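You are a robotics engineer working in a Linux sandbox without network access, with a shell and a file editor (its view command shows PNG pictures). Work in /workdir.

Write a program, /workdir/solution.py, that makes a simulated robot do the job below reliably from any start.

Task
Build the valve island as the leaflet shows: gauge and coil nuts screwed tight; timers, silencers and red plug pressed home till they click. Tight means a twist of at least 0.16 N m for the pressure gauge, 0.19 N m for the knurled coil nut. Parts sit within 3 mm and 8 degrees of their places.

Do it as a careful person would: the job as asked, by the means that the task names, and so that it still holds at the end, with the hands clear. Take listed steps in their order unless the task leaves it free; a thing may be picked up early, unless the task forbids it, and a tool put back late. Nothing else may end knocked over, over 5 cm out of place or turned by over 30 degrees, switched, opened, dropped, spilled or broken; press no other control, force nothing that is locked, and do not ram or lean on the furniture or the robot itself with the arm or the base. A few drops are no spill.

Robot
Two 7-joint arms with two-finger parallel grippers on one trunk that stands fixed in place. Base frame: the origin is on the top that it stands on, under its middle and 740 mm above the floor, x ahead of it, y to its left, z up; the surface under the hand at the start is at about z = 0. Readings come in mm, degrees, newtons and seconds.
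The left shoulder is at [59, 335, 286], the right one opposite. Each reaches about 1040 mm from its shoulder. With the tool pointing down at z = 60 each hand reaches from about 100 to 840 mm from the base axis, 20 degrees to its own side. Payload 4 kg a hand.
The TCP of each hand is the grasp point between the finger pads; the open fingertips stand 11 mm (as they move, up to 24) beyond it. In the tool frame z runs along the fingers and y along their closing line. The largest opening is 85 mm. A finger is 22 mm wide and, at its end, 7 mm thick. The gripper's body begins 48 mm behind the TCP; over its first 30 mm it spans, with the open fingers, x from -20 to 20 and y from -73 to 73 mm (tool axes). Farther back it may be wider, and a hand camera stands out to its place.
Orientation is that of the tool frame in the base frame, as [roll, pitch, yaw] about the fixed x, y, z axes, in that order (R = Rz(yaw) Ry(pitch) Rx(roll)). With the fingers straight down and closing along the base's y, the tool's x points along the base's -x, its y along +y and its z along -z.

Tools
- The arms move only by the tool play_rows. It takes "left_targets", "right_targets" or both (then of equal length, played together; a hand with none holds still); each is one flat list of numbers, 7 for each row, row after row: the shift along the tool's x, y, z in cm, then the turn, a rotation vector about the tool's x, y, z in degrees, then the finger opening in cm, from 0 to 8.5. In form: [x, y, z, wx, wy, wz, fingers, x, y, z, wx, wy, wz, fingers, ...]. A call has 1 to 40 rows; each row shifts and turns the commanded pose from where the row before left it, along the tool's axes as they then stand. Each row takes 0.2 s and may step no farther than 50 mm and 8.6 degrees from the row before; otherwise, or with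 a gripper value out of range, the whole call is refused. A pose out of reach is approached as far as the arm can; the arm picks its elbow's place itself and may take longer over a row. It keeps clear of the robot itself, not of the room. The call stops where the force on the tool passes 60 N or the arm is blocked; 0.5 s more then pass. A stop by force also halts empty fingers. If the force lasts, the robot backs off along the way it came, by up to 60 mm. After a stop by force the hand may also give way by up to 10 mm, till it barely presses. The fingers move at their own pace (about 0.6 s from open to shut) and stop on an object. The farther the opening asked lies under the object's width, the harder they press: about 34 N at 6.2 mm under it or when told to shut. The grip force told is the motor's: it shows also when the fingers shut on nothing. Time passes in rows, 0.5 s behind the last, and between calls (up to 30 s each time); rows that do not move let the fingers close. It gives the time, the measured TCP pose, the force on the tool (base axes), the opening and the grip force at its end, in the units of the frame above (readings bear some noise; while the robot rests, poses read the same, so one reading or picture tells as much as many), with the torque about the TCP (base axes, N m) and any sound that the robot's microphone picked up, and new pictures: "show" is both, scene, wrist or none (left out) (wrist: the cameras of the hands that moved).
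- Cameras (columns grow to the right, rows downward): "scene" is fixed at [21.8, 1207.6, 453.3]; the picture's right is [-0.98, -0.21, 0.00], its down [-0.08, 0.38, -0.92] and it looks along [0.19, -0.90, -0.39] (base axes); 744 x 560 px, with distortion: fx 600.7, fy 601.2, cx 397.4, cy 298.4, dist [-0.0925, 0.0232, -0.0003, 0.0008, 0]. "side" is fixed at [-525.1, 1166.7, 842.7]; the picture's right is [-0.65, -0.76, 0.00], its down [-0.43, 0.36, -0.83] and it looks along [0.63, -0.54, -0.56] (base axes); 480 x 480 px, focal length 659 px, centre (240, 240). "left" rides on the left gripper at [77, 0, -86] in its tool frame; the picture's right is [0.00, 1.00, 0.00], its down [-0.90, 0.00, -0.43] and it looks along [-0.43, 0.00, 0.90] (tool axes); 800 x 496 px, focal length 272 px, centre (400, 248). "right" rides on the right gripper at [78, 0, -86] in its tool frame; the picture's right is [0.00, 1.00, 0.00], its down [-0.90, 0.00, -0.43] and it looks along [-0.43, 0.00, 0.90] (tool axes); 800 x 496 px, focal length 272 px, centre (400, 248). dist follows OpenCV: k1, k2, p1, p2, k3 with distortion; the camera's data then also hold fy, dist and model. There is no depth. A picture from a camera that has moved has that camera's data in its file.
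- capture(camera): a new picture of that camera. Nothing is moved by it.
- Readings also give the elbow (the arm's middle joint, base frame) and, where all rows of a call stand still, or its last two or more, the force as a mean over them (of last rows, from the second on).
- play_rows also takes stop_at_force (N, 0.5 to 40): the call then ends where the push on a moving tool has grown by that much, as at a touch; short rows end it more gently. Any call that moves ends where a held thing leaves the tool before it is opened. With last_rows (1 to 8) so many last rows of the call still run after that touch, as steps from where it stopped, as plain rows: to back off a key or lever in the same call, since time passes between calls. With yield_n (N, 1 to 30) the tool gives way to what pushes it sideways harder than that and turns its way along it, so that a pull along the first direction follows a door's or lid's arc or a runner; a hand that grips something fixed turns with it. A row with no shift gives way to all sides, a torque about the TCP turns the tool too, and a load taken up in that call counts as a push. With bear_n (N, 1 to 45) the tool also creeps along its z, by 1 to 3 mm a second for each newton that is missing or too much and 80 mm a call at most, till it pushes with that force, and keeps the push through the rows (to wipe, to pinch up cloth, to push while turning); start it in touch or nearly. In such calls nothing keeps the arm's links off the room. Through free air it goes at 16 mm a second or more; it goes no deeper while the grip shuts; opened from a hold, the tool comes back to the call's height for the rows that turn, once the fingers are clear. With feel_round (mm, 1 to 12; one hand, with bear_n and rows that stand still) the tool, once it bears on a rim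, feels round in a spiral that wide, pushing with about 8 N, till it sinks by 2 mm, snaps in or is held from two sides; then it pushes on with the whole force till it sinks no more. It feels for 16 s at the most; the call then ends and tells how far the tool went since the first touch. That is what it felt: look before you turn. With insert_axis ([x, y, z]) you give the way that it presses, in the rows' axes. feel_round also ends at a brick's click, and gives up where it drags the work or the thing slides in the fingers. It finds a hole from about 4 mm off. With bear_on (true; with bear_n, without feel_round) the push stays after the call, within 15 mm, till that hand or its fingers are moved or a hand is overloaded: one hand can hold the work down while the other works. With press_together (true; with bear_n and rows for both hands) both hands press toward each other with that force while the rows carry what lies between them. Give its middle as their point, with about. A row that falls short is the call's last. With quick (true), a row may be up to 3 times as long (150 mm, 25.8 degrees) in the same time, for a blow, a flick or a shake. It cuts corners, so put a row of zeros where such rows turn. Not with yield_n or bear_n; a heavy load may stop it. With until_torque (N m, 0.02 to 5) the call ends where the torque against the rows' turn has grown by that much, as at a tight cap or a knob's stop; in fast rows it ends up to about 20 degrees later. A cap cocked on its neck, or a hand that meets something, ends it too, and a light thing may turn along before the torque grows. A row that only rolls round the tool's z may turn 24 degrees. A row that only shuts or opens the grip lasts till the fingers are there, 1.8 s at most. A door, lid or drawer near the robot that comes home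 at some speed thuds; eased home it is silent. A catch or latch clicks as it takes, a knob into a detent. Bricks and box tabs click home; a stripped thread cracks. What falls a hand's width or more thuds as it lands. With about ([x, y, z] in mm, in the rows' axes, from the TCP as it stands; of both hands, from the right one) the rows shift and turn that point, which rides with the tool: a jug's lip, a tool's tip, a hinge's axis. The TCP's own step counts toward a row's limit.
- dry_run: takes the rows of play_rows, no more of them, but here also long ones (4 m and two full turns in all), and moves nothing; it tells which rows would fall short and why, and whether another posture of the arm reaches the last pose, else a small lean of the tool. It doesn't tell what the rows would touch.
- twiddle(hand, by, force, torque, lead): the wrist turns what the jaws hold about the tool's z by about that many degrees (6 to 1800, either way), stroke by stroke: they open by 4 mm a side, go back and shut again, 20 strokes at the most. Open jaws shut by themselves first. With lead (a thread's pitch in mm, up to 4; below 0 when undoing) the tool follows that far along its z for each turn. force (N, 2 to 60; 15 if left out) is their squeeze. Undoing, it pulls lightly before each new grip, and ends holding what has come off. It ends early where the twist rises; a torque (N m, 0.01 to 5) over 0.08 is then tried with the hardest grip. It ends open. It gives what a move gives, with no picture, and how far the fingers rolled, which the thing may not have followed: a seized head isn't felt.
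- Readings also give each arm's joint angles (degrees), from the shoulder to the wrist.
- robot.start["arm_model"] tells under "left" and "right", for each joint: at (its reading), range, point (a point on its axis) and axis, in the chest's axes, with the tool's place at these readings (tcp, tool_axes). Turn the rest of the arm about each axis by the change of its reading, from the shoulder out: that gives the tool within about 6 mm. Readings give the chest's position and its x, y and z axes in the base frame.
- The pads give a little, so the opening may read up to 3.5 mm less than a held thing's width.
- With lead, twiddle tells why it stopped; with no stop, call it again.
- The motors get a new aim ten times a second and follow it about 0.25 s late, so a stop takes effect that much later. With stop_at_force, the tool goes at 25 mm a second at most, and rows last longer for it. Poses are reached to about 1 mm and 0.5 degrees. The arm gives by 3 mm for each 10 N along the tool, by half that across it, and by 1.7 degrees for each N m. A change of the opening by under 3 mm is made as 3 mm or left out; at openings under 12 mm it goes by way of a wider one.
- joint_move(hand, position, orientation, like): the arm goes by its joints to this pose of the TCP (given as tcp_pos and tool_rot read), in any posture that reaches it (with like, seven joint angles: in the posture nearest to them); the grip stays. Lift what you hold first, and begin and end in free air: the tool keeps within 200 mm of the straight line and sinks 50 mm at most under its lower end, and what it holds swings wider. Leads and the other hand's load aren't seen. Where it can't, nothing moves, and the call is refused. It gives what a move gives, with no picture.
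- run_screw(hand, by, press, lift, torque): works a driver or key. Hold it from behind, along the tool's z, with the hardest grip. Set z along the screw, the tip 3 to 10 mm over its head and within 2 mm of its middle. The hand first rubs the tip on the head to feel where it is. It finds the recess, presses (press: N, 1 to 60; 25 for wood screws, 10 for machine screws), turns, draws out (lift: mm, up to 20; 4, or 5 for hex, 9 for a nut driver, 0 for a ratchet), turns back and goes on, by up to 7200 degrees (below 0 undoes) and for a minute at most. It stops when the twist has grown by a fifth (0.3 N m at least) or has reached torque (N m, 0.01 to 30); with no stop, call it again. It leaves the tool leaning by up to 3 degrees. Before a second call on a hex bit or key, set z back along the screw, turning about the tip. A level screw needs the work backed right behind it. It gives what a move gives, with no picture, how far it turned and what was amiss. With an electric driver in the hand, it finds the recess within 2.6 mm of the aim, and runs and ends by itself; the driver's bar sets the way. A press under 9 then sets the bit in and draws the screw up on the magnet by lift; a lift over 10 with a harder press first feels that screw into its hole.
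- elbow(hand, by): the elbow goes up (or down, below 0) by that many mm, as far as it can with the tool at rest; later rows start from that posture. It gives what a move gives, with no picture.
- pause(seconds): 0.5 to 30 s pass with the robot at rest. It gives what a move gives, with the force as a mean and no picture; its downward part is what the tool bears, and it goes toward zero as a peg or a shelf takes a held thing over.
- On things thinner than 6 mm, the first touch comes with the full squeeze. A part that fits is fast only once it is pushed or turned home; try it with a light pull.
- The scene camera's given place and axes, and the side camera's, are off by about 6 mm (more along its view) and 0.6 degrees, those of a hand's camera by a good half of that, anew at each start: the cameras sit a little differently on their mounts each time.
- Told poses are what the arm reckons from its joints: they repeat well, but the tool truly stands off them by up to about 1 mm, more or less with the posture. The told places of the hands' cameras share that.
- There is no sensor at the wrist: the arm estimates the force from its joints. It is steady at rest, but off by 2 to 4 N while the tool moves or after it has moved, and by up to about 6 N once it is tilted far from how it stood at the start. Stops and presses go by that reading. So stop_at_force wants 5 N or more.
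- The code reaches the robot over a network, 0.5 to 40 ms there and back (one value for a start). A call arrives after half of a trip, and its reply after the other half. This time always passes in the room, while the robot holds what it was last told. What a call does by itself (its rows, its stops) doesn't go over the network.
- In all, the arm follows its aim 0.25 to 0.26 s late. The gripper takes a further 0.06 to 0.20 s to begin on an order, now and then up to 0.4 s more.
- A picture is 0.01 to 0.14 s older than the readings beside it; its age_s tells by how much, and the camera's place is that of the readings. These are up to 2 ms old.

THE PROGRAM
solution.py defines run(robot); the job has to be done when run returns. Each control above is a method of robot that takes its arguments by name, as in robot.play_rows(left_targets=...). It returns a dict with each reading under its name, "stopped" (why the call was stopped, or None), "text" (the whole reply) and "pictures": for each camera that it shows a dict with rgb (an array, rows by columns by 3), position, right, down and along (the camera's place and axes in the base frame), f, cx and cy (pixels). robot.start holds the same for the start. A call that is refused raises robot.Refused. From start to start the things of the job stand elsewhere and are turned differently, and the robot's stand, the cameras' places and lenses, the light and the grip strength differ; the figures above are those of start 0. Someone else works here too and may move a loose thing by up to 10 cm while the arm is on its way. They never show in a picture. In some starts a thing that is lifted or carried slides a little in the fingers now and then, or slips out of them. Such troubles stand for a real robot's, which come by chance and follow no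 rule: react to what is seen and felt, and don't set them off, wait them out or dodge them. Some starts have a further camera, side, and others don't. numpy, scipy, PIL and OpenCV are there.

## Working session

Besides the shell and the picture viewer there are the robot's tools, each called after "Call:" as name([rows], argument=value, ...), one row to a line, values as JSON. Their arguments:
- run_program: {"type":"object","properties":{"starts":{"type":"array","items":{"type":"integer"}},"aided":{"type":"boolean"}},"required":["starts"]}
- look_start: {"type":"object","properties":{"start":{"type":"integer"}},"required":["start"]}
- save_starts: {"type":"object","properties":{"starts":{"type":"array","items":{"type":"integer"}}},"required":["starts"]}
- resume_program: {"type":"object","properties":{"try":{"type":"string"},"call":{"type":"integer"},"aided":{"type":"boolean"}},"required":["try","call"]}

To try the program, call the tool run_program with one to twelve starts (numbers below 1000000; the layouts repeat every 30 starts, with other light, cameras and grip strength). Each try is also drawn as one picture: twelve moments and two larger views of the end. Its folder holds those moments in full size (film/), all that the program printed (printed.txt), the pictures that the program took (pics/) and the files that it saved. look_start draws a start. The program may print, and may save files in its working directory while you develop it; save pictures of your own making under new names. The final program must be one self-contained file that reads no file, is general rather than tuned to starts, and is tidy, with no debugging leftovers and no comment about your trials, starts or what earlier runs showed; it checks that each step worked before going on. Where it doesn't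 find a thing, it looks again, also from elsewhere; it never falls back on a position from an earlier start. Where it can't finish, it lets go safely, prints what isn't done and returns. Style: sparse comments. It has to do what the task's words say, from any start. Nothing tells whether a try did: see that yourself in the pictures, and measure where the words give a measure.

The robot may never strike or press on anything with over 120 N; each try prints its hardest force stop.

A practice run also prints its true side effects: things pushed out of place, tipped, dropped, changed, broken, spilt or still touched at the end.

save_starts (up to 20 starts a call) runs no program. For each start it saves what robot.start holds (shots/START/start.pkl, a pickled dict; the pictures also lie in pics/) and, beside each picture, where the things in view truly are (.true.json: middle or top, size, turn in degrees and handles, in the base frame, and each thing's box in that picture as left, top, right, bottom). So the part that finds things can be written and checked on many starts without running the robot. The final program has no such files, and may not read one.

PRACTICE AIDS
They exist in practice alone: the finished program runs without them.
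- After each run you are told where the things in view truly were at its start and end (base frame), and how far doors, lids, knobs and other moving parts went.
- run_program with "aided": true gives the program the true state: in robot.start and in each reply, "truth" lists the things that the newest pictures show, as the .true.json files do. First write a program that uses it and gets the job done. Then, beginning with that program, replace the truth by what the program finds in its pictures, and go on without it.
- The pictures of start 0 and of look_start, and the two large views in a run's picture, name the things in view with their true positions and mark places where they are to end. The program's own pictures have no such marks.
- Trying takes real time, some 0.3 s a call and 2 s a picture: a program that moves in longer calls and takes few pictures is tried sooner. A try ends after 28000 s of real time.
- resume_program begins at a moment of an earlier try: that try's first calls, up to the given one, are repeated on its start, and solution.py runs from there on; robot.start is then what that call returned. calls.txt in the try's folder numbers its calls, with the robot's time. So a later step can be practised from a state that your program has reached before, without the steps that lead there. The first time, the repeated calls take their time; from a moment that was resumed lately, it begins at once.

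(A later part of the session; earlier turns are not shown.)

View /workdir/w/a.png

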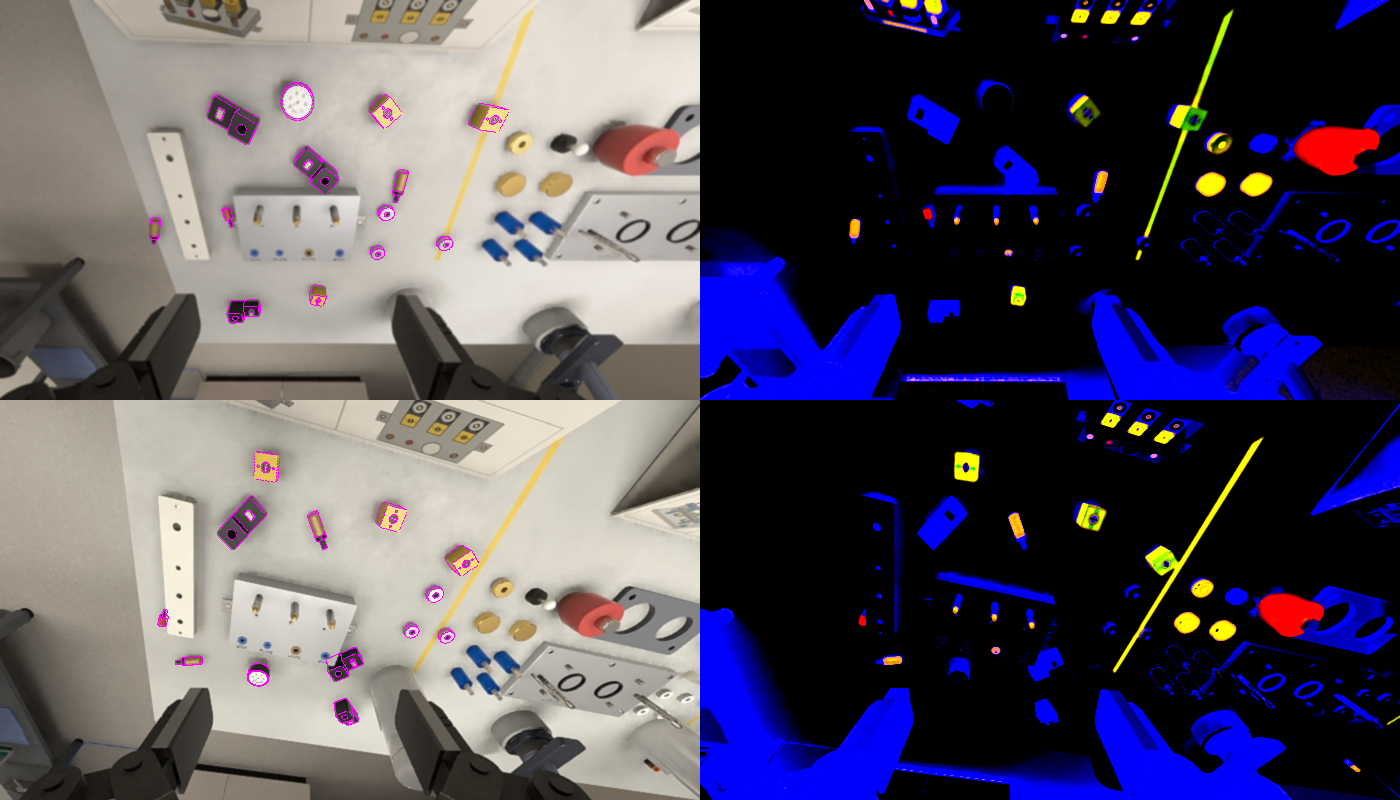

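```bash
cd /workdir && wc -l src/* && cat src/10_geom.py src/20_body.py
```

```text
   87 src/10_geom.py
  189 src/20_body.py
  105 src/30_parts.py
  261 src/40_vision.py
  642 total
"""Builds the valve island: gauge, coils, coil nuts, timers, silencers and plug, in the leaflet's order.

Everything is found with the hand cameras by fitting simple models to the pictures. Lengths are in mm,
angles in degrees, and poses are 4 x 4 matrices.
"""
from functools import cached_property, lru_cache
from itertools import combinations, product

import cv2
import numpy as np
from scipy import ndimage
from scipy.spatial.transform import Rotation

X, Y, Z = np.eye(3)
DOWN = np.diag([-1.0, 1.0, -1.0])


class Setback(Exception):
    """A step didn't work out, but another go at it may."""


# ---------------------------------------------------------------- geometry

def rot(axis, degrees):
    vectors = np.multiply.outer(degrees, axis)
    return Rotation.from_rotvec(vectors.reshape(-1, 3), degrees=True).as_matrix().reshape(vectors.shape + (3,))


def rotvec(R):
    return Rotation.from_matrix(R).as_rotvec(degrees=True)


def length(v):
    return np.linalg.norm(v, axis=-1)


def unit(v):
    return v / np.maximum(length(v), 1e-9)[..., None]


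def ramp(value, zero, one):
    return np.clip((value - zero) / (one - zero), 0, 1)


def frame(R=None, p=(0, 0, 0)):
    R = np.eye(3) if R is None else np.asarray(R, float)
    p = np.asarray(p, float)
    T = np.zeros(np.broadcast_shapes(R.shape[:-2], p.shape[:-1]) + (4, 4))
    T[..., :3, :3], T[..., :3, 3], T[..., 3, 3] = R, p, 1
    return T


def inv(T):
    Rt = np.swapaxes(T[..., :3, :3], -1, -2)
    return frame(Rt, -np.einsum("...ij,...j->...i", Rt, T[..., :3, 3]))


def apply(T, points):
    return np.asarray(points, float) @ T[:3, :3].T + T[:3, 3]


def shifted(T, d):
    return frame(T[..., :3, :3], T[..., :3, 3] + d)


def turned(T, axis, degrees, about):
    R = rot(axis, degrees)
    return frame(R, about - R @ about) @ T


def apart(A, B):
    """Distance and angle between poses."""
    cosine = (np.sum(A[..., :3, :3] * B[..., :3, :3], (-1, -2)) - 1) / 2
    return length(A[..., :3, 3] - B[..., :3, 3]), np.degrees(np.arccos(np.clip(cosine, -1, 1)))


def line(A, B, step=45.0):
    """Poses from A (left out) to B along a straight line."""
    w = rotvec(A[:3, :3].T @ B[:3, :3])
    d = B[:3, 3] - A[:3, 3]
    n = int(max(1, np.ceil(length(d) / step), np.ceil(length(w) / 8)))
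    s = np.arange(1, n + 1) / n
    return list(frame(A[:3, :3] @ rot(w, s), A[:3, 3] + np.outer(s, d)))


def grid(*axes):
    return np.array(list(product(*axes)), float)


# ---------------------------------------------------------------- shapes

SIDES = np.column_stack([np.cos(np.arange(24) * np.pi / 12), np.sin(np.arange(24) * np.pi / 12)])
FACES = np.vstack([np.column_stack([SIDES, np.zeros(24)]), Z, -Z])
CONTRAST = {"black": (-1, -1, -1), "white": (1, 1, 1), "metal": (0, 0, 0), "yellow": (1, 1, -2),
            "bronze": (1, 0, -1), "red": (2, -1, -1), "blue": (-1, 0, 1), "green": (-2, 0, 1)}
COLOURS = list(CONTRAST)


def block(x0, x1, y0, y1, z0, z1, colour=None, corner=0.0):
    return ((x0 + x1) / 2, (y0 + y1) / 2, abs(x1 - x0) / 2, abs(y1 - y0) / 2, corner, z0, z1), colour


def rod(radius, z0, z1, colour=None, x=0.0, y=0.0):
    return (x, y, radius, radius, radius, z0, z1), colour


def lifted(points, z):
    return np.column_stack([points, np.broadcast_to(z, len(points))])


def outline(solid, spacing, corners=True):
    """Points, outward normals and lengths round a solid's cross-section."""
    x, y, a, b, r = solid[:5]
    points, normals, lengths = [], [], []
    for k, (sx, sy) in enumerate([(1, 1), (-1, 1), (-1, -1), (1, -1)]):
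        centre = np.array([x + sx * (a - r), y + sy * (b - r)])
        if r > 0 and (corners or r > 0.9 * min(a, b)):
            n = max(2, round(r * np.pi / 2 / spacing))
            t = (k + (np.arange(n) + 0.5) / n) * np.pi / 2
            normals.append(np.column_stack([np.cos(t), np.sin(t)]))
            points.append(centre + r * normals[-1])
            lengths.append(np.full(n, r * np.pi / 2 / n))
        side = 2 * ((b if k % 2 else a) - r)
        if side > 0.1:
            n = max(1, round(side / spacing))
            out, way = SIDES[(6 * k + 6) % 24], SIDES[(6 * k + 12) % 24]
            points.append(centre + r * out + np.outer((np.arange(n) + 0.5) / n * side, way))
            normals.append(np.tile(out, (n, 1)))
            lengths.append(np.full(n, side / n))
    return np.vstack(points), np.vstack(normals), np.concatenate(lengths)


class Body:
    """Upright prisms with rounded corners; one of no thickness is a mark on a face."""

    def __init__(self, *pieces):
        self.solids = np.array([piece[0] for piece in pieces], float)
        self.colours = [piece[1] for piece in pieces]
        self.thick = self.solids[:, 6] > self.solids[:, 5]
        s = self.bulk = self.solids[self.thick]
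        rims = s[:, None, :2] + np.sign(SIDES + 1e-6) * (s[:, None, 2:4] - s[:, None, 4:5]) + s[:, None, 4:5] * SIDES
        self.corners = np.array([np.vstack([lifted(rim, z0), lifted(rim, z1)]) for rim, (z0, z1) in zip(rims, s[:, 5:])])
        self.planes = (self.corners @ FACES.T).max(1)
        self.centres = np.column_stack([s[:, :2], s[:, 5:].mean(1)])
        self.radii = length(self.corners - self.centres[:, None]).max(1)
        self.middle = (self.corners.min((0, 1)) + self.corners.max((0, 1))) / 2
        self.radius = length(self.corners - self.middle).max()

    def extent(self, direction):
        return (self.corners @ direction).max()

    def distance(self, points):
        """How far points lie outside; below 0 inside."""
        return ((points @ FACES.T)[:, None] - self.planes).max(-1).min(-1)

    def hides(self, points, eye, grow=-0.4):
        way, centres = points - eye, self.centres - eye
        far = length(way)[:, None]
        along = way @ centres.T / far
        closest = np.clip(along, 0, far)
        i, j = np.nonzero(length(centres) ** 2 - closest * (2 * along - closest) < (self.radii + 2 * abs(grow)) ** 2)
        rate = way[i] @ FACES.T + 1e-9
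        t = (self.planes[j] + grow - FACES @ eye) / rate
        hidden = np.zeros(len(points), bool)
        hidden[i[np.where(rate < 0, t, 0).max(-1) < np.where(rate > 0, t, 1).min(-1).clip(max=1)]] = True
        return hidden

    @cached_property
    def spacing(self):
        return max(1.5, self.radius / 40)

    @cached_property
    def rims(self):
        rims = []
        for solid, colour, thick in zip(self.solids, self.colours, self.thick):
            p, n, _ = outline(solid, self.spacing, corners=False)
            for z, up in (((solid[5], -1), (solid[6], 1)) if thick else ((solid[6], 0),)) if colour else ():
                rims.append(np.hstack([lifted(p, z), lifted(n[:, ::-1] * [-1, 1], 0), -lifted(n, up),
                                       np.tile(CONTRAST[colour], (len(p), 1))]))
        return np.vstack(rims)

    def edges(self, eye):
        """The edges that show from eye: points, tangents, ways inward and colour contrasts."""
        rims = self.rims.copy()
        facing = (rims[:, :3] - eye) * rims[:, 6:9]
        rims[(facing[:, 0] + facing[:, 1] > 0) & (facing[:, 2] > 0), 9:] = 0
        found = [rims]
        for (x, y, a, b, r, z0, z1), colour in zip(self.solids, self.colours):
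            n = int((z1 - z0) / self.spacing)
            for side in (-1, 1) if n and colour else ():
                p = np.array([x, y])
                for _ in range(2):
                    out = side * unit((eye[:2] - p)[::-1] * [-1, 1])
                    p = [x, y] + np.sign(out) * [a - r, b - r] + r * out
                rows = np.tile([*p, 0, *Z, *-out, 0, *CONTRAST[colour]], (n, 1))
                rows[:, 2] = z0 + (np.arange(n) + 0.5) / n * (z1 - z0)
                found.append(rows)
        found = np.vstack(found)
        return np.split(found[~self.hides(found[:, :3], eye)], 4, axis=1)

    @lru_cache(maxsize=64)
    def skin(self, spacing):
        """Points on the surface with their normals, areas and colour numbers."""
        rows = []
        for solid, colour in zip(self.solids[self.thick], np.array(self.colours, object)[self.thick]):
            x, y, a, b, r, z0, z1 = solid
            p, n, lengths = outline(solid, spacing)
            nx, ny, nz = (max(2, round(v / spacing)) for v in (2 * a, 2 * b, z1 - z0))
            own = [np.column_stack([lifted(p, z0 + (k + 0.5) / nz * (z1 - z0)), lifted(n, 0), lengths * (z1 - z0) / nz])
                   for k in range(nz)]
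            face = ((grid(range(nx), range(ny)) + 0.5) / [nx, ny] * 2 - 1) * [a, b]
            face = face[length(np.maximum(abs(face) - [a - r, b - r], 0)) <= r] + [x, y]
            area = (4 * a * b - (4 - np.pi) * r * r) / len(face)
            own += [np.hstack([lifted(face, z), np.tile([0, 0, s, area], (len(face), 1))]) for z, s in ((z0, -1), (z1, 1))]
            rows.append(lifted(np.vstack(own), COLOURS.index(colour or "metal")))
        rows = np.vstack(rows)
        for (x, y, a, b, r, z0, z1), colour in zip(self.solids, self.colours):
            if z0 == z1 and min(a, b) > spacing / 2:
                inside = length(np.maximum(abs(rows[:, :2] - [x, y]) - [a - r, b - r], 0)) <= r
                rows[inside & (abs(rows[:, 2] - z0) < 0.01), 7] = COLOURS.index(colour)
        rows = rows[self.distance(rows[:, :3] + 0.2 * rows[:, 3:6]) > 0]
        return rows[:, :3], rows[:, 3:6], rows[:, 6], rows[:, 7].astype(int)

    @cached_property
    def cloud(self):
        """Points all over the body, closer together on its small pieces."""
        points = []
        for solid, corners, radius in zip(self.bulk, self.corners, self.radii):
            spacing = np.clip(radius / 3, 5, 22)
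            rim = np.vstack([outline(solid, spacing)[0], corners[1:24:6, :2]])
            points += [lifted(rim, z) for z in np.linspace(*solid[5:], 2 + int((solid[6] - solid[5]) / spacing))]
        points = np.vstack(points)
        return points[self.distance(points) > -0.5]


def fingertip(opening):
    """How far the fingertips stand beyond the TCP."""
    return np.sqrt(57.5 ** 2 - (opening / 2 - 5.7) ** 2) - 32.2


def fingers(opening, t):
    h, pieces = opening / 2 + 0.4, [block(-24, 24, -38, 38, -100, -56)]
    for s in (-1, 1):
        pieces += [block(-11, 11, s * h, s * (h + 6.5), t - 37.5, t, "black"),
                   block(-8, 8, s * (h + 6), s * (h + 12), t - 40, t - 7),
                   block(-14, 14, s * (h + 1), s * (h + 15), t - 52, t - 35),
                   block(-14, 14, s * (h + 10), s * (h + 32), t - 62, t - 44),
                   block(-19.5, 19.5, s * (h / 2 + 5), s * (h + 14), t - 66, t - 42),
                   block(-19.5, 19.5, s * 7, s * (h / 2 + 48), -95, t - 62)]
    return pieces


@lru_cache(maxsize=None)
def gripper(opening):
    """What the hand's camera sees of the hand."""
    return Body(*fingers(opening, fingertip(opening)))


@lru_cache(maxsize=None)
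def hand(opening, width):
    """The room that hand, camera and wrist take while the fingers go from an opening to a width."""
    return Body(*fingers(opening, fingertip(width)), rod(39, -150, -94), rod(48, -360, -135), block(-58, -35, -22, 22, -118, -78),
                block(0, 76, -48, 48, -175, -135), block(35, 70, -9, 9, -126, -96), block(62, 102, -17, 17, -117, -77))


class Thing:
    def __init__(self, body, pose, kind=None):
        self.body, self.pose, self.kind = body, pose, kind

    @property
    def middle(self):
        return apply(self.pose, self.body.middle)

    def hides(self, points, eye, grow=-0.4):
        back = inv(self.pose)
        return self.body.hides(apply(back, points), apply(back, eye), grow)
```

```bash
cd /workdir && cat src/30_parts.py
```

```text
# ---------------------------------------------------------------- the station and its parts

TOP = 32.0
STEMS = (-56, 0, 56)
RINGS = np.array([[-43, -73, 33.3], [-43, 73, 33.3], [-43, 30, 33.3]])
MANIFOLD = Body(
    block(-62.5, 62.5, -95, 95, 0, TOP, "metal", 3), block(-11, 11, -116, 116, 0, 3),
    *[rod(4.5, 3, 7.5, None, 0, y) for y in (-106, 106)],
    *[rod(r, z, z, colour, x, y) for (x, y, z), ring, hole in zip(RINGS, (8, 8, 7), (3.7, 3.7, 2.8))
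      for r, colour in ((ring, "blue"), (hole, "black"))],
    rod(9.1, 33.7, 33.7, "metal", -43, -20), rod(5.4, 33.7, 33.7, "black", -43, -20),
    *[rod(r, z0, z1, "metal", x, y) for y in STEMS for r, z0, z1, x in ((6, TOP, 68, 42), (3.9, 68, 77.3, 42), (2.5, TOP, 38.5, 10))])
RACK = Body(block(-68, 148, 158, 202, 0, 21))
# What to keep off, seen from the manifold: the leaflets, the wall and the kit beyond the tape.
SURROUNDINGS = Body(
    *[block(238 + x, 900, y - 228, y + 228, 0, 10 + 1.38 * x) for x in range(0, 196, 7) for y in (0, -605)],
    block(470, 900, -1500, 900, 0, 1500), block(50, 150, -420, -300, 0, 18), block(-62, 24, -420, -334, 0, 66),
    block(116, 148, -420, -362, 0, 46), block(-130, 200, -900, -415, 0, 150))
BENCH = (-340, 250), (-298, 250)
TRUNK = Body(rod(51, 0, 45), block(-130, 77, -28, 28, 68, 88, None, 8), block(-400, 20, -22, 22, 88, 1500, None, 20),
             *[rod(50, 0, 1500, None, 60, y) for y in (-330, 330)])


def lay(down):
    """The rotation that makes a part's direction point down."""
    axis = np.cross(down, -Z)
    return rot(unit(axis) if length(axis) > 1e-6 else Y, np.degrees(np.arccos(-unit(down)[2])))


class Kind:
    """A sort of part, drawn as it stands when fitted.

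    seats: its places on the manifold. entry: how far above its seat it meets what takes it, and lead:
    how much of that way is free. thread: pitch and degrees of turn, if it is screwed. clicks: it is a push fit.
    spins: turns about z that change nothing. downs: the sides it may rest on; it is put down on the first two.
    grips: closing axis, middle and width; only the first suits the seat. floor: the lowest the fingers may be.
    patch: its main colour with height, radius and the radius of what surrounds it.
    """

    def __init__(self, name, body, seats, entry, lead, spins, downs, grips, floor, patch, thread=None, clicks=False):
        self.name, self.body, self.seats = name, body, frame(p=seats)
        self.entry, self.lead, self.floor, self.thread, self.clicks, self.patch = entry, lead, floor, thread, clicks, patch
        self.round, self.twins = spins > 2, frame(rot(Z, np.arange(spins) * 360 / spins))
        self.rests = [frame(lay(down), body.extent(unit(down)) * Z) for down in downs]
        limits = [(unit(down), body.extent(unit(down)) - 2) for down in downs if length(down) == 1]
        found = [(self.grasp(closing * sign, middle, width, tilt, limits), width, i == 0)
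                 for i, (closing, middle, width) in enumerate(grips)
                 for sign in ((1,) if spins > 1 and closing[2] == 0 else (1, -1)) for tilt in range(-180, 180, 15)]
        self.grasps, self.widths, self.fitting = (np.array(column) for column in zip(*[f for f in found if f[0] is not None]))

    def grasp(self, closing, middle, width, tilt, limits):
        """The tool's pose in the part, with the pads drawn back from whatever the part may stand on."""
        along = rot(closing, tilt) @ (X if closing[2] else -Z)
        across = np.cross(closing, along)
        end = middle + 10 * along
        for down, limit in [(-Z, -self.floor)] + [(s * d, v) for d, v in limits for s in ((1, -1) if d[0] and self.round else (1,))]:
            if down @ along > 0.2 and abs(down @ closing) < 0.5:
                end = end - down * max(0, down @ end + 11 * abs(down @ across) - limit)
        if min((end - middle) @ along, 11 - abs((end - middle) @ across)) > 2:
            return frame(np.column_stack([across, closing, along]), end - fingertip(width) * along)

    def lies(self, rests, step):
        """The ways it may rest, with its middle over the origin."""
        poses = []
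        for rest in rests:
            upright = abs(rest[2, 2]) > 0.99
            rest = shifted(rest, -apply(rest, self.body.middle) * [1, 1, 0])
            poses += list(frame(rot(Z, np.arange(0, 360 / len(self.twins) if upright else 360, max(step, 15)))) @ rest)
        return np.array(poses)


GAUGE = Kind(
    "pressure gauge",
    Body(rod(5, 0, 8, "bronze"), rod(7.5, 8, 17, "bronze"), rod(20, 17, 36.5, "black"), rod(18, 36.5, 36.5, "white")),
    seats=[(-43, -20, 26.5)], entry=7.2, lead=4.5, spins=24, downs=[-Z, -X, Z, -0.9 * X - 0.79 * Z],
    grips=[(Y, 27.5 * Z, 40)], floor=12, patch=("black", 25, 17, 36), thread=(1.0, 1050))
COIL = Kind(
    "coil",
    Body(block(-15, 15, -15, 15, 0, 36, "black", 2.5), block(-47, -15, -15, 15, 0, 19.5, "black", 2.5),
         block(-35.7, -28.3, -6, 6, 19.5, 27.5, "white", 0.5), rod(6.2, 36, 36, "black")),
    seats=[(42, y, TOP) for y in STEMS], entry=45.3, lead=45.3, spins=1, downs=[-Z, X, Y, -Y, -X, Z, Z - 0.42 * X],
    grips=[(Y, 18 * Z - 6 * X, 30), (X, 12 * Z, 62), (Z, 18 * Z, 36)], floor=2, patch=("black", 14, 8, 46))
NUT = Kind(
    "coil nut",
    Body(rod(7.5, 0, 4.5, "metal"), rod(12, 4.5, 14, "metal"), rod(4.5, 14, 14, "black"), rod(4.5, 0, 0, "black")),
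    seats=[(42, y, 68) for y in STEMS], entry=9.3, lead=2.3, spins=24, downs=[-Z, -X, Z],
    grips=[(Y, 9.5 * Z, 25)], floor=2.5, patch=("black", 13.5, 1.5, 9), thread=(1.2, 2200))
TIMER = Kind(
    "timer",
    Body(block(-13.5, 13.5, -13.5, 13.5, 0, 30.3, "yellow", 2.5), rod(5.3, 30.3, 30.3, "black"),
         block(-4.6, 4.6, -0.9, 0.9, 30.3, 30.3, "white"), *[rod(1.3, 30.3, 30.3, "green", 0, y) for y in (-9, 9)],
         block(-4.3, 4.3, -6.3, 6.3, 0, 0, "black")),
    seats=[(10, y, 52) for y in STEMS], entry=8, lead=2.5, spins=2, downs=[-Z, X, Y, Z],
    grips=[(Y, 16 * Z, 27), (X, 16 * Z, 27), (Z, 15 * Z, 30)], floor=2, patch=("yellow", 15, 8, 27), clicks=True)
SILENCER = Kind(
    "silencer", Body(rod(3.75, 0, 14, "black"), rod(7.7, 14, 19.7, "black"), rod(7.7, 19.7, 49.7, "bronze")),
    seats=RINGS[:2] - 14 * Z, entry=14, lead=4, spins=24, downs=[-X],
    grips=[(Y, 35 * Z, 15.6)], floor=17, patch=("bronze", 8, 3, 19), clicks=True)
PLUG = Kind(
    "red plug", Body(rod(2.9, 0, 14, "black"), rod(6.6, 14, 31.7, "red")),
    seats=RINGS[2:] - 14 * Z, entry=14, lead=4, spins=24, downs=[-X],
    grips=[(Y, 24 * Z, 13)], floor=8, patch=("red", 7, 2.5, 15), clicks=True)
ORDER = GAUGE, COIL, NUT, TIMER, SILENCER, PLUG
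```

```bash
cd /workdir && cat src/40_vision.py
```

```text
# ---------------------------------------------------------------- seeing

class Camera:
    """A hand's camera: its place on the tool, its lens, and the colour the bench has in it."""

    def __init__(self, picture, tool):
        U, _, V = np.linalg.svd(np.column_stack([picture[axis] for axis in ("right", "down", "along")]))
        self.mount = inv(tool) @ frame(U @ V, picture["position"])
        self.f, self.centre = picture["f"], np.array([picture["cx"], picture["cy"]]) - 0.5
        self.size = np.array(picture["rgb"].shape[1::-1])
        self.white, self.calibrated = None, False


class View:
    def __init__(self, camera, tool, opening, rgb=None):
        self.camera, self.tool, self.opening = camera, tool, opening
        self.hand = Thing(gripper(round(opening)), tool)
        self.image = None if rgb is None else cv2.GaussianBlur(rgb.astype(np.float32), (0, 0), 0.7)

    @property
    def pose(self):
        return self.tool @ self.camera.mount

    @property
    def eye(self):
        return self.pose[:3, 3]

    def project(self, points):
        pose = self.pose
        q = (points - pose[:3, 3]) @ pose[:3, :3]
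        return self.camera.centre + self.camera.f * q[..., :2] / np.maximum(q[..., 2:], 1)

    def pixels(self, points):
        uv = np.clip(self.project(points) + 0.5, 0, self.camera.size - 1).astype(int)
        return uv[..., 1], uv[..., 0]

    def on_level(self, uv, z):
        rays = lifted((uv - self.camera.centre) / self.camera.f, 1) @ self.pose[:3, :3].T
        return self.eye + rays * ((z - self.eye[2]) / np.minimum(rays[:, 2:], -1e-3))

    def in_the_way(self, things, point, radius):
        """Those things that may hide some of a ball."""
        return [thing for thing in things if thing.hides(point[None], self.eye, radius)[0]]

    def sees(self, points, things, past_hand=True):
        uv = self.project(points)
        seen = (uv > 5).all(1) & (uv < self.camera.size - 6).all(1)
        for thing, grow in [(self.hand, 1.2)] * past_hand + [(thing, -0.4) for thing in things]:
            seen[seen] = ~thing.hides(points[seen], self.eye, grow)
        return seen

    @cached_property
    def likeness(self):
        """How well each pixel suits each colour, from 0 to 1."""
        r, g, b = np.moveaxis(self.image / self.camera.white.astype(np.float32), -1, 0)
        reddish, yellowish = (r - g) / (r + g + 0.12), (g - b) / (g + b + 0.12)
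        grey = ramp(np.maximum(abs(reddish), abs(yellowish)), 0.2, 0.1)
        window = np.ones((int(45 * self.camera.f / self.eye[2]) | 1,) * 2, np.uint8)
        dark = np.maximum(ramp(g, 0.5, 0.3), ramp(g / (cv2.morphologyEx(g, cv2.MORPH_CLOSE, window) + 0.01), 0.75, 0.5))
        warm = ramp(reddish, 0.42, 0.28)
        layers = {"black": dark * grey, "red": ramp(reddish, 0.14, 0.3), "yellow": ramp(yellowish, 0.16, 0.32) * warm,
                  "bronze": ramp(reddish, 0.03, 0.07) * ramp(yellowish, 0.04, 0.1) * ramp(yellowish, 0.55, 0.42) * warm}
        plain = 0.6 * grey * ramp(g, 0.2, 0.4)
        return np.stack([layers.get(colour, plain) for colour in COLOURS]).astype(np.float16)

    def edge(self, uv, normals, reach, contrast):
        """How far along each normal the picture has an edge of the right sense, and how clear it is."""
        steps = np.arange(-reach - 1.5, reach + 1.51, 0.5)
        across = np.array([-1, 0, 1])[:, None] * (normals[:, ::-1] * [-1, 1])[:, None, None]
        at = (uv[:, None, None] + steps[:, None, None] * normals[:, None, None] + across).astype(np.float32)
        profile = cv2.remap(self.image, at.reshape(len(uv), -1, 2), None, cv2.INTER_CUBIC).reshape(len(uv), -1, 3, 3).mean(2)
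        change = (profile[:, 2:] - profile[:, :-2]) * 100 / self.camera.white
        size = length(change)
        before, peak, after = size[:, :-2], size[:, 1:-1], size[:, 2:]
        good = (peak >= before) & (peak > after) & (peak > 3) & (np.sum(change[:, 1:-1] * contrast[:, None], -1) >= 0)
        merit = good * np.sqrt(peak) * np.exp(-(steps[2:-2] / reach) ** 2)
        best = np.arange(len(uv)), merit.argmax(1)
        a, b, c = before[best], peak[best], after[best]
        return steps[2:-2][best[1]] + 0.25 * (a - c) / np.minimum(a - 2 * b + c, -1e-6), good[best] * b / (b + 6)

    def misfits(self, body, pose, things, reach, past_hand=True):
        """For each edge point that shows: its place, the pixels it moves by per mm, its misfit, weight and clearness."""
        points, tangents, inward, contrast = body.edges(apply(inv(pose), self.eye))
        points = apply(pose, points)
        seen = self.sees(points, things, past_hand)
        if not seen.any():
            return np.zeros((0, 9))
        points, tangents, inward = points[seen], tangents[seen] @ pose[:3, :3].T, inward[seen] @ pose[:3, :3].T
        uv = self.project(points)
        normals = unit(self.project(points + 0.1 * tangents) - uv)[:, ::-1] * [-1, 1]
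        normals[np.sum((self.project(points + 0.1 * inward) - uv) * normals, 1) < 0] *= -1
        misfit, clearness = self.edge(uv, normals, reach, contrast[seen])
        q = (points - self.eye) @ self.pose[:3, :3]
        slope = lifted(normals, -np.sum(normals * q[:, :2], 1) / q[:, 2]) * self.camera.f / q[:, 2:]
        weight = length(np.cross(tangents, unit(points - self.eye))) * np.minimum(1, body.spacing * self.camera.f / q[:, 2] / 3)
        return np.column_stack([points, slope @ self.pose[:3, :3].T, misfit, weight, clearness])


def jacobian(rows, about):
    """How the misfits change with a shift along and a turn about the axes of a frame."""
    slope, axes = rows[:, 3:6], about[:3, :3]
    return np.hstack([slope @ axes, np.radians(np.cross(rows[:, :3] - about[:3, 3], slope)) @ axes])


def robust_step(J, rows, so_far, slack, reach):
    step, stiffness = np.zeros(len(slack)), 1 / np.square(slack)
    for _ in range(6):
        weight = 4 * rows[:, 7] * rows[:, 8] / (1 + ((rows[:, 6] - J @ step) / max(0.4, reach / 4)) ** 2) ** 2
        step = np.linalg.solve(J.T @ (J * weight[:, None]) + np.diag(stiffness), J.T @ (weight * rows[:, 6]) - stiffness * so_far)
    return step


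def nudge(step):
    return frame(rot(step[3:], 1.0), step[:3])


def fit(body, pose, views, things, slack, axes=np.eye(3), reaches=(4, 3, 2, 2)):
    """The pose at which a body's edges suit the pictures best, and the share of them that is then found."""
    middle = apply(pose, body.middle)
    hiders = [view.in_the_way(things, middle, body.radius + 10) for view in views]
    so_far = np.zeros(6)
    for reach in reaches:
        rows = np.vstack([view.misfits(body, pose, near, reach) for view, near in zip(views, hiders)])
        about = frame(axes, apply(pose, body.middle))
        J = jacobian(rows, about)
        step = robust_step(J, rows, so_far, slack, reach)
        pose, so_far = about @ nudge(step) @ inv(about) @ pose, so_far + step
    found = rows[:, 8] * np.exp(-((rows[:, 6] - J @ step) / 0.9) ** 2)
    return pose, found @ rows[:, 7] / (rows[:, 7].sum() + 8)


def calibrate(camera, views, base, things, slack):
    """Corrects the camera's place on the hand by the manifold and the finger pads; gives the manifold's pose."""
    slack, so_far = np.array([3, 3, 6, 0.4, 0.4, 0.4, *slack]), np.zeros(12)
    for reach in (12, 10, 8, 6, 4, 3, 2, 2):
        rows, J = [], []
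        for view in views:
            seen = view.misfits(MANIFOLD, base, things, reach)
            pads = view.misfits(gripper(round(view.opening, 1)), view.tool, [], reach, past_hand=False)
            rows += [seen, pads]
            J += [np.hstack([-jacobian(seen, view.pose), jacobian(seen, base)]),
                  np.hstack([-jacobian(pads, view.pose), np.zeros((len(pads), 6))])]
        step = robust_step(np.vstack(J), np.vstack(rows), so_far, slack, reach)
        camera.mount, base, so_far = camera.mount @ nudge(step[:6]), base @ nudge(step[6:]), so_far + step
    return base


def find_manifold(view):
    """The manifold's pose by its three blue rings, or None."""
    bright = view.image[view.image[..., 1] >= np.percentile(view.image[..., 1], 75)]
    if view.camera.white is None:
        view.camera.white = np.median(bright, 0)
    blue = np.log((view.image[..., 2] + 20) / (view.image[..., 0] + 20))
    size = 5 * view.camera.f / (view.eye[2] - TOP)
    blue = ndimage.gaussian_filter(blue, size) - ndimage.gaussian_filter(blue, 3 * size)
    peaks = np.argwhere((blue == ndimage.maximum_filter(blue, 9)) & (blue > 0.04))
    peaks = peaks[np.argsort(-blue[tuple(peaks.T)])[:40]]
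    points, found = view.on_level(peaks[:, ::-1], RINGS[0, 2]), []
    for a, b in product(points, points):
        if abs(length(b - a) / length(RINGS[1] - RINGS[0]) - 1) > 0.08:
            continue
        R = rot(Z, np.degrees(np.arctan2(a[0] - b[0], b[1] - a[1])))
        base = frame(R, (a + b) / 2 - R @ RINGS[:2].mean(0))
        if length(points - apply(base, RINGS[2])).min() < 7:
            found.append(fit(MANIFOLD, base, [view], [], (8, 8, 8, 0.5, 0.5, 3), reaches=(6, 5, 4, 3, 2, 2)))
    base, share = max(found, key=lambda f: f[1], default=(None, 0))
    note("manifold", len(found), share)
    if share > 0.25:
        R = rot(Z, np.degrees(np.arctan2(base[1, 0], base[0, 0])))
        return frame(R, base[:3, 3] * [1, 1, 0])


def colour_evidence(body, pose, shifts, views, hiders):
    """For each shift of a pose: how many pixels speak for the body less those against, and how many it covers."""
    points, normals, areas, colours = body.skin(body.radius / 7)
    evidence, covered = np.zeros(len(shifts)), 1e-6
    for view, things in zip(views, hiders):
        eye = apply(inv(pose), view.eye)
        weight = areas * np.sum(normals * unit(eye - points), 1) * (view.camera.f / length(eye - points)) ** 2
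        seen = weight > 0
        seen[seen] = ~body.hides(points[seen], eye) & view.sees(apply(pose, points[seen]), things)
        likeness = view.likeness[(colours[seen], *view.pixels(apply(pose, points[seen]) + shifts[:, None]))]
        evidence += (2 * likeness.astype(float) - 1) @ weight[seen]
        covered += weight[seen].sum()
    return evidence, covered


def best_pose(kind, poses, shifts, views, things, slack, axes=np.eye(3), tries=4):
    """Tries poses and shifts by colour, fits the best by their edges, and gives the winner with its score."""
    body = kind.body
    middle = apply(poses[0], body.middle)
    hiders = [view.in_the_way(things, middle, body.radius + 25) for view in views]
    evidence = np.array([colour_evidence(body, pose, shifts, views, hiders)[0] for pose in poses])
    poses = shifted(poses, shifts[evidence.argmax(1)])
    tried, found = [], []
    for pose in poses[np.argsort(-evidence.max(1))]:
        if len(tried) < tries and all(apart(other @ kind.twins, pose)[1].min() > 20 for other in tried):
            tried.append(pose)
            found.append(judged(kind, pose, views, things, slack, axes))
    return max(found, key=lambda f: f[1])


def judged(kind, pose, views, things, slack, axes=np.eye(3)):
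    """A part's pose fitted by its edges, and a score from 0 to 1 that counts its colours too."""
    pose, share = fit(kind.body, pose, views, things, slack, axes)
    evidence, covered = colour_evidence(kind.body, pose, np.zeros((1, 3)), views, [things] * len(views))
    note("   judged", kind.name, pose, share, evidence[0] / covered, quiet=True)
    return pose, share * ramp(evidence[0] / covered, -0.5, 0.25 if kind is NUT else 0.8)


def likely_places(kind, views, cells, visible):
    """Points of a grid on the bench over which a patch of the part's colour shows, the best first."""
    colour, height, inner, outer = kind.patch
    ring = lifted(SIDES[::4], 0)
    heat, weight = 0, 0.3
    for view, seen in zip(views, visible):
        layer = view.likeness[COLOURS.index(colour)]
        within, around = (layer[view.pixels(cells[seen][:, None] + height * Z + r * ring)].mean(1) for r in (inner, outer))
        own = np.zeros(seen.shape)
        own[seen] = within - around
        heat, weight = heat + own, weight + seen
    heat = ndimage.gaussian_filter(heat / weight, inner / 6)
    peaks = (heat == ndimage.maximum_filter(heat, 1 + 2 * round(outer / 6))) & (heat > 0.15)
    note("  places", kind.name, np.sort(heat[peaks])[::-1][:8], quiet=True)
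    return cells[peaks][np.argsort(-heat[peaks])]


def find_parts(kind, count, views, things, cells, visible):
    """The best finds for so many parts of a kind, with their scores."""
    found = []
    for place in likely_places(kind, views, cells, visible)[:count + 3]:
        if any(length((part.middle - place)[:2]) < 0.7 * kind.body.radius for part, score in found if score > SURE):
            continue
        around = place + 12 * Z + lifted(SIDES[::4] * kind.body.radius / 2, 0)
        sharpness = np.array([view.sees(around, things).mean() / length(view.eye - place) for view in views])
        near = [views[i] for i in np.argsort(-sharpness)[:4] if sharpness[i] > 0]
        shifts = grid(*[np.linspace(-0.45, 0.45, 11) * kind.body.radius] * 2, [0])
        poses = shifted(kind.lies(kind.rests, 15), place)
        pose, score = best_pose(kind, poses, shifts, near, things, (4, 4, 0.3, 0.5, 0.5, 8))
        if score < SURE and len(near) > 1:
            pose, score = max((pose, score), leaning(kind, pose, near, things), key=lambda f: f[1])
        note("  found", kind.name, apply(pose, kind.body.middle), pose, score, len(near), quiet=True)
        found.append((Thing(kind.body, pose, kind), score))
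    kept = []
    for part, score in sorted(found, key=lambda f: -f[1]):
        if score > FAIR and all(length(part.middle - other.middle) > 0.8 * kind.body.radius for other, _ in kept):
            kept.append((part, score))
    return kept[:count]


def leaning(kind, pose, views, things):
    """Another fit, for a part that may lean on something."""
    middle, axis = apply(pose, kind.body.middle), pose[:3, 1]
    poses = turned(pose, axis, np.arange(-25, 26, 12.5), middle)
    pose, score = best_pose(kind, poses, grid([-3, 0, 3], [-3, 0, 3], [0, 3, 6, 9]), views, things, (3, 3, 3, 6, 6, 6), tries=2)
    return pose, 0.9 * score


SURE, FAIR = 0.5, 0.3
```

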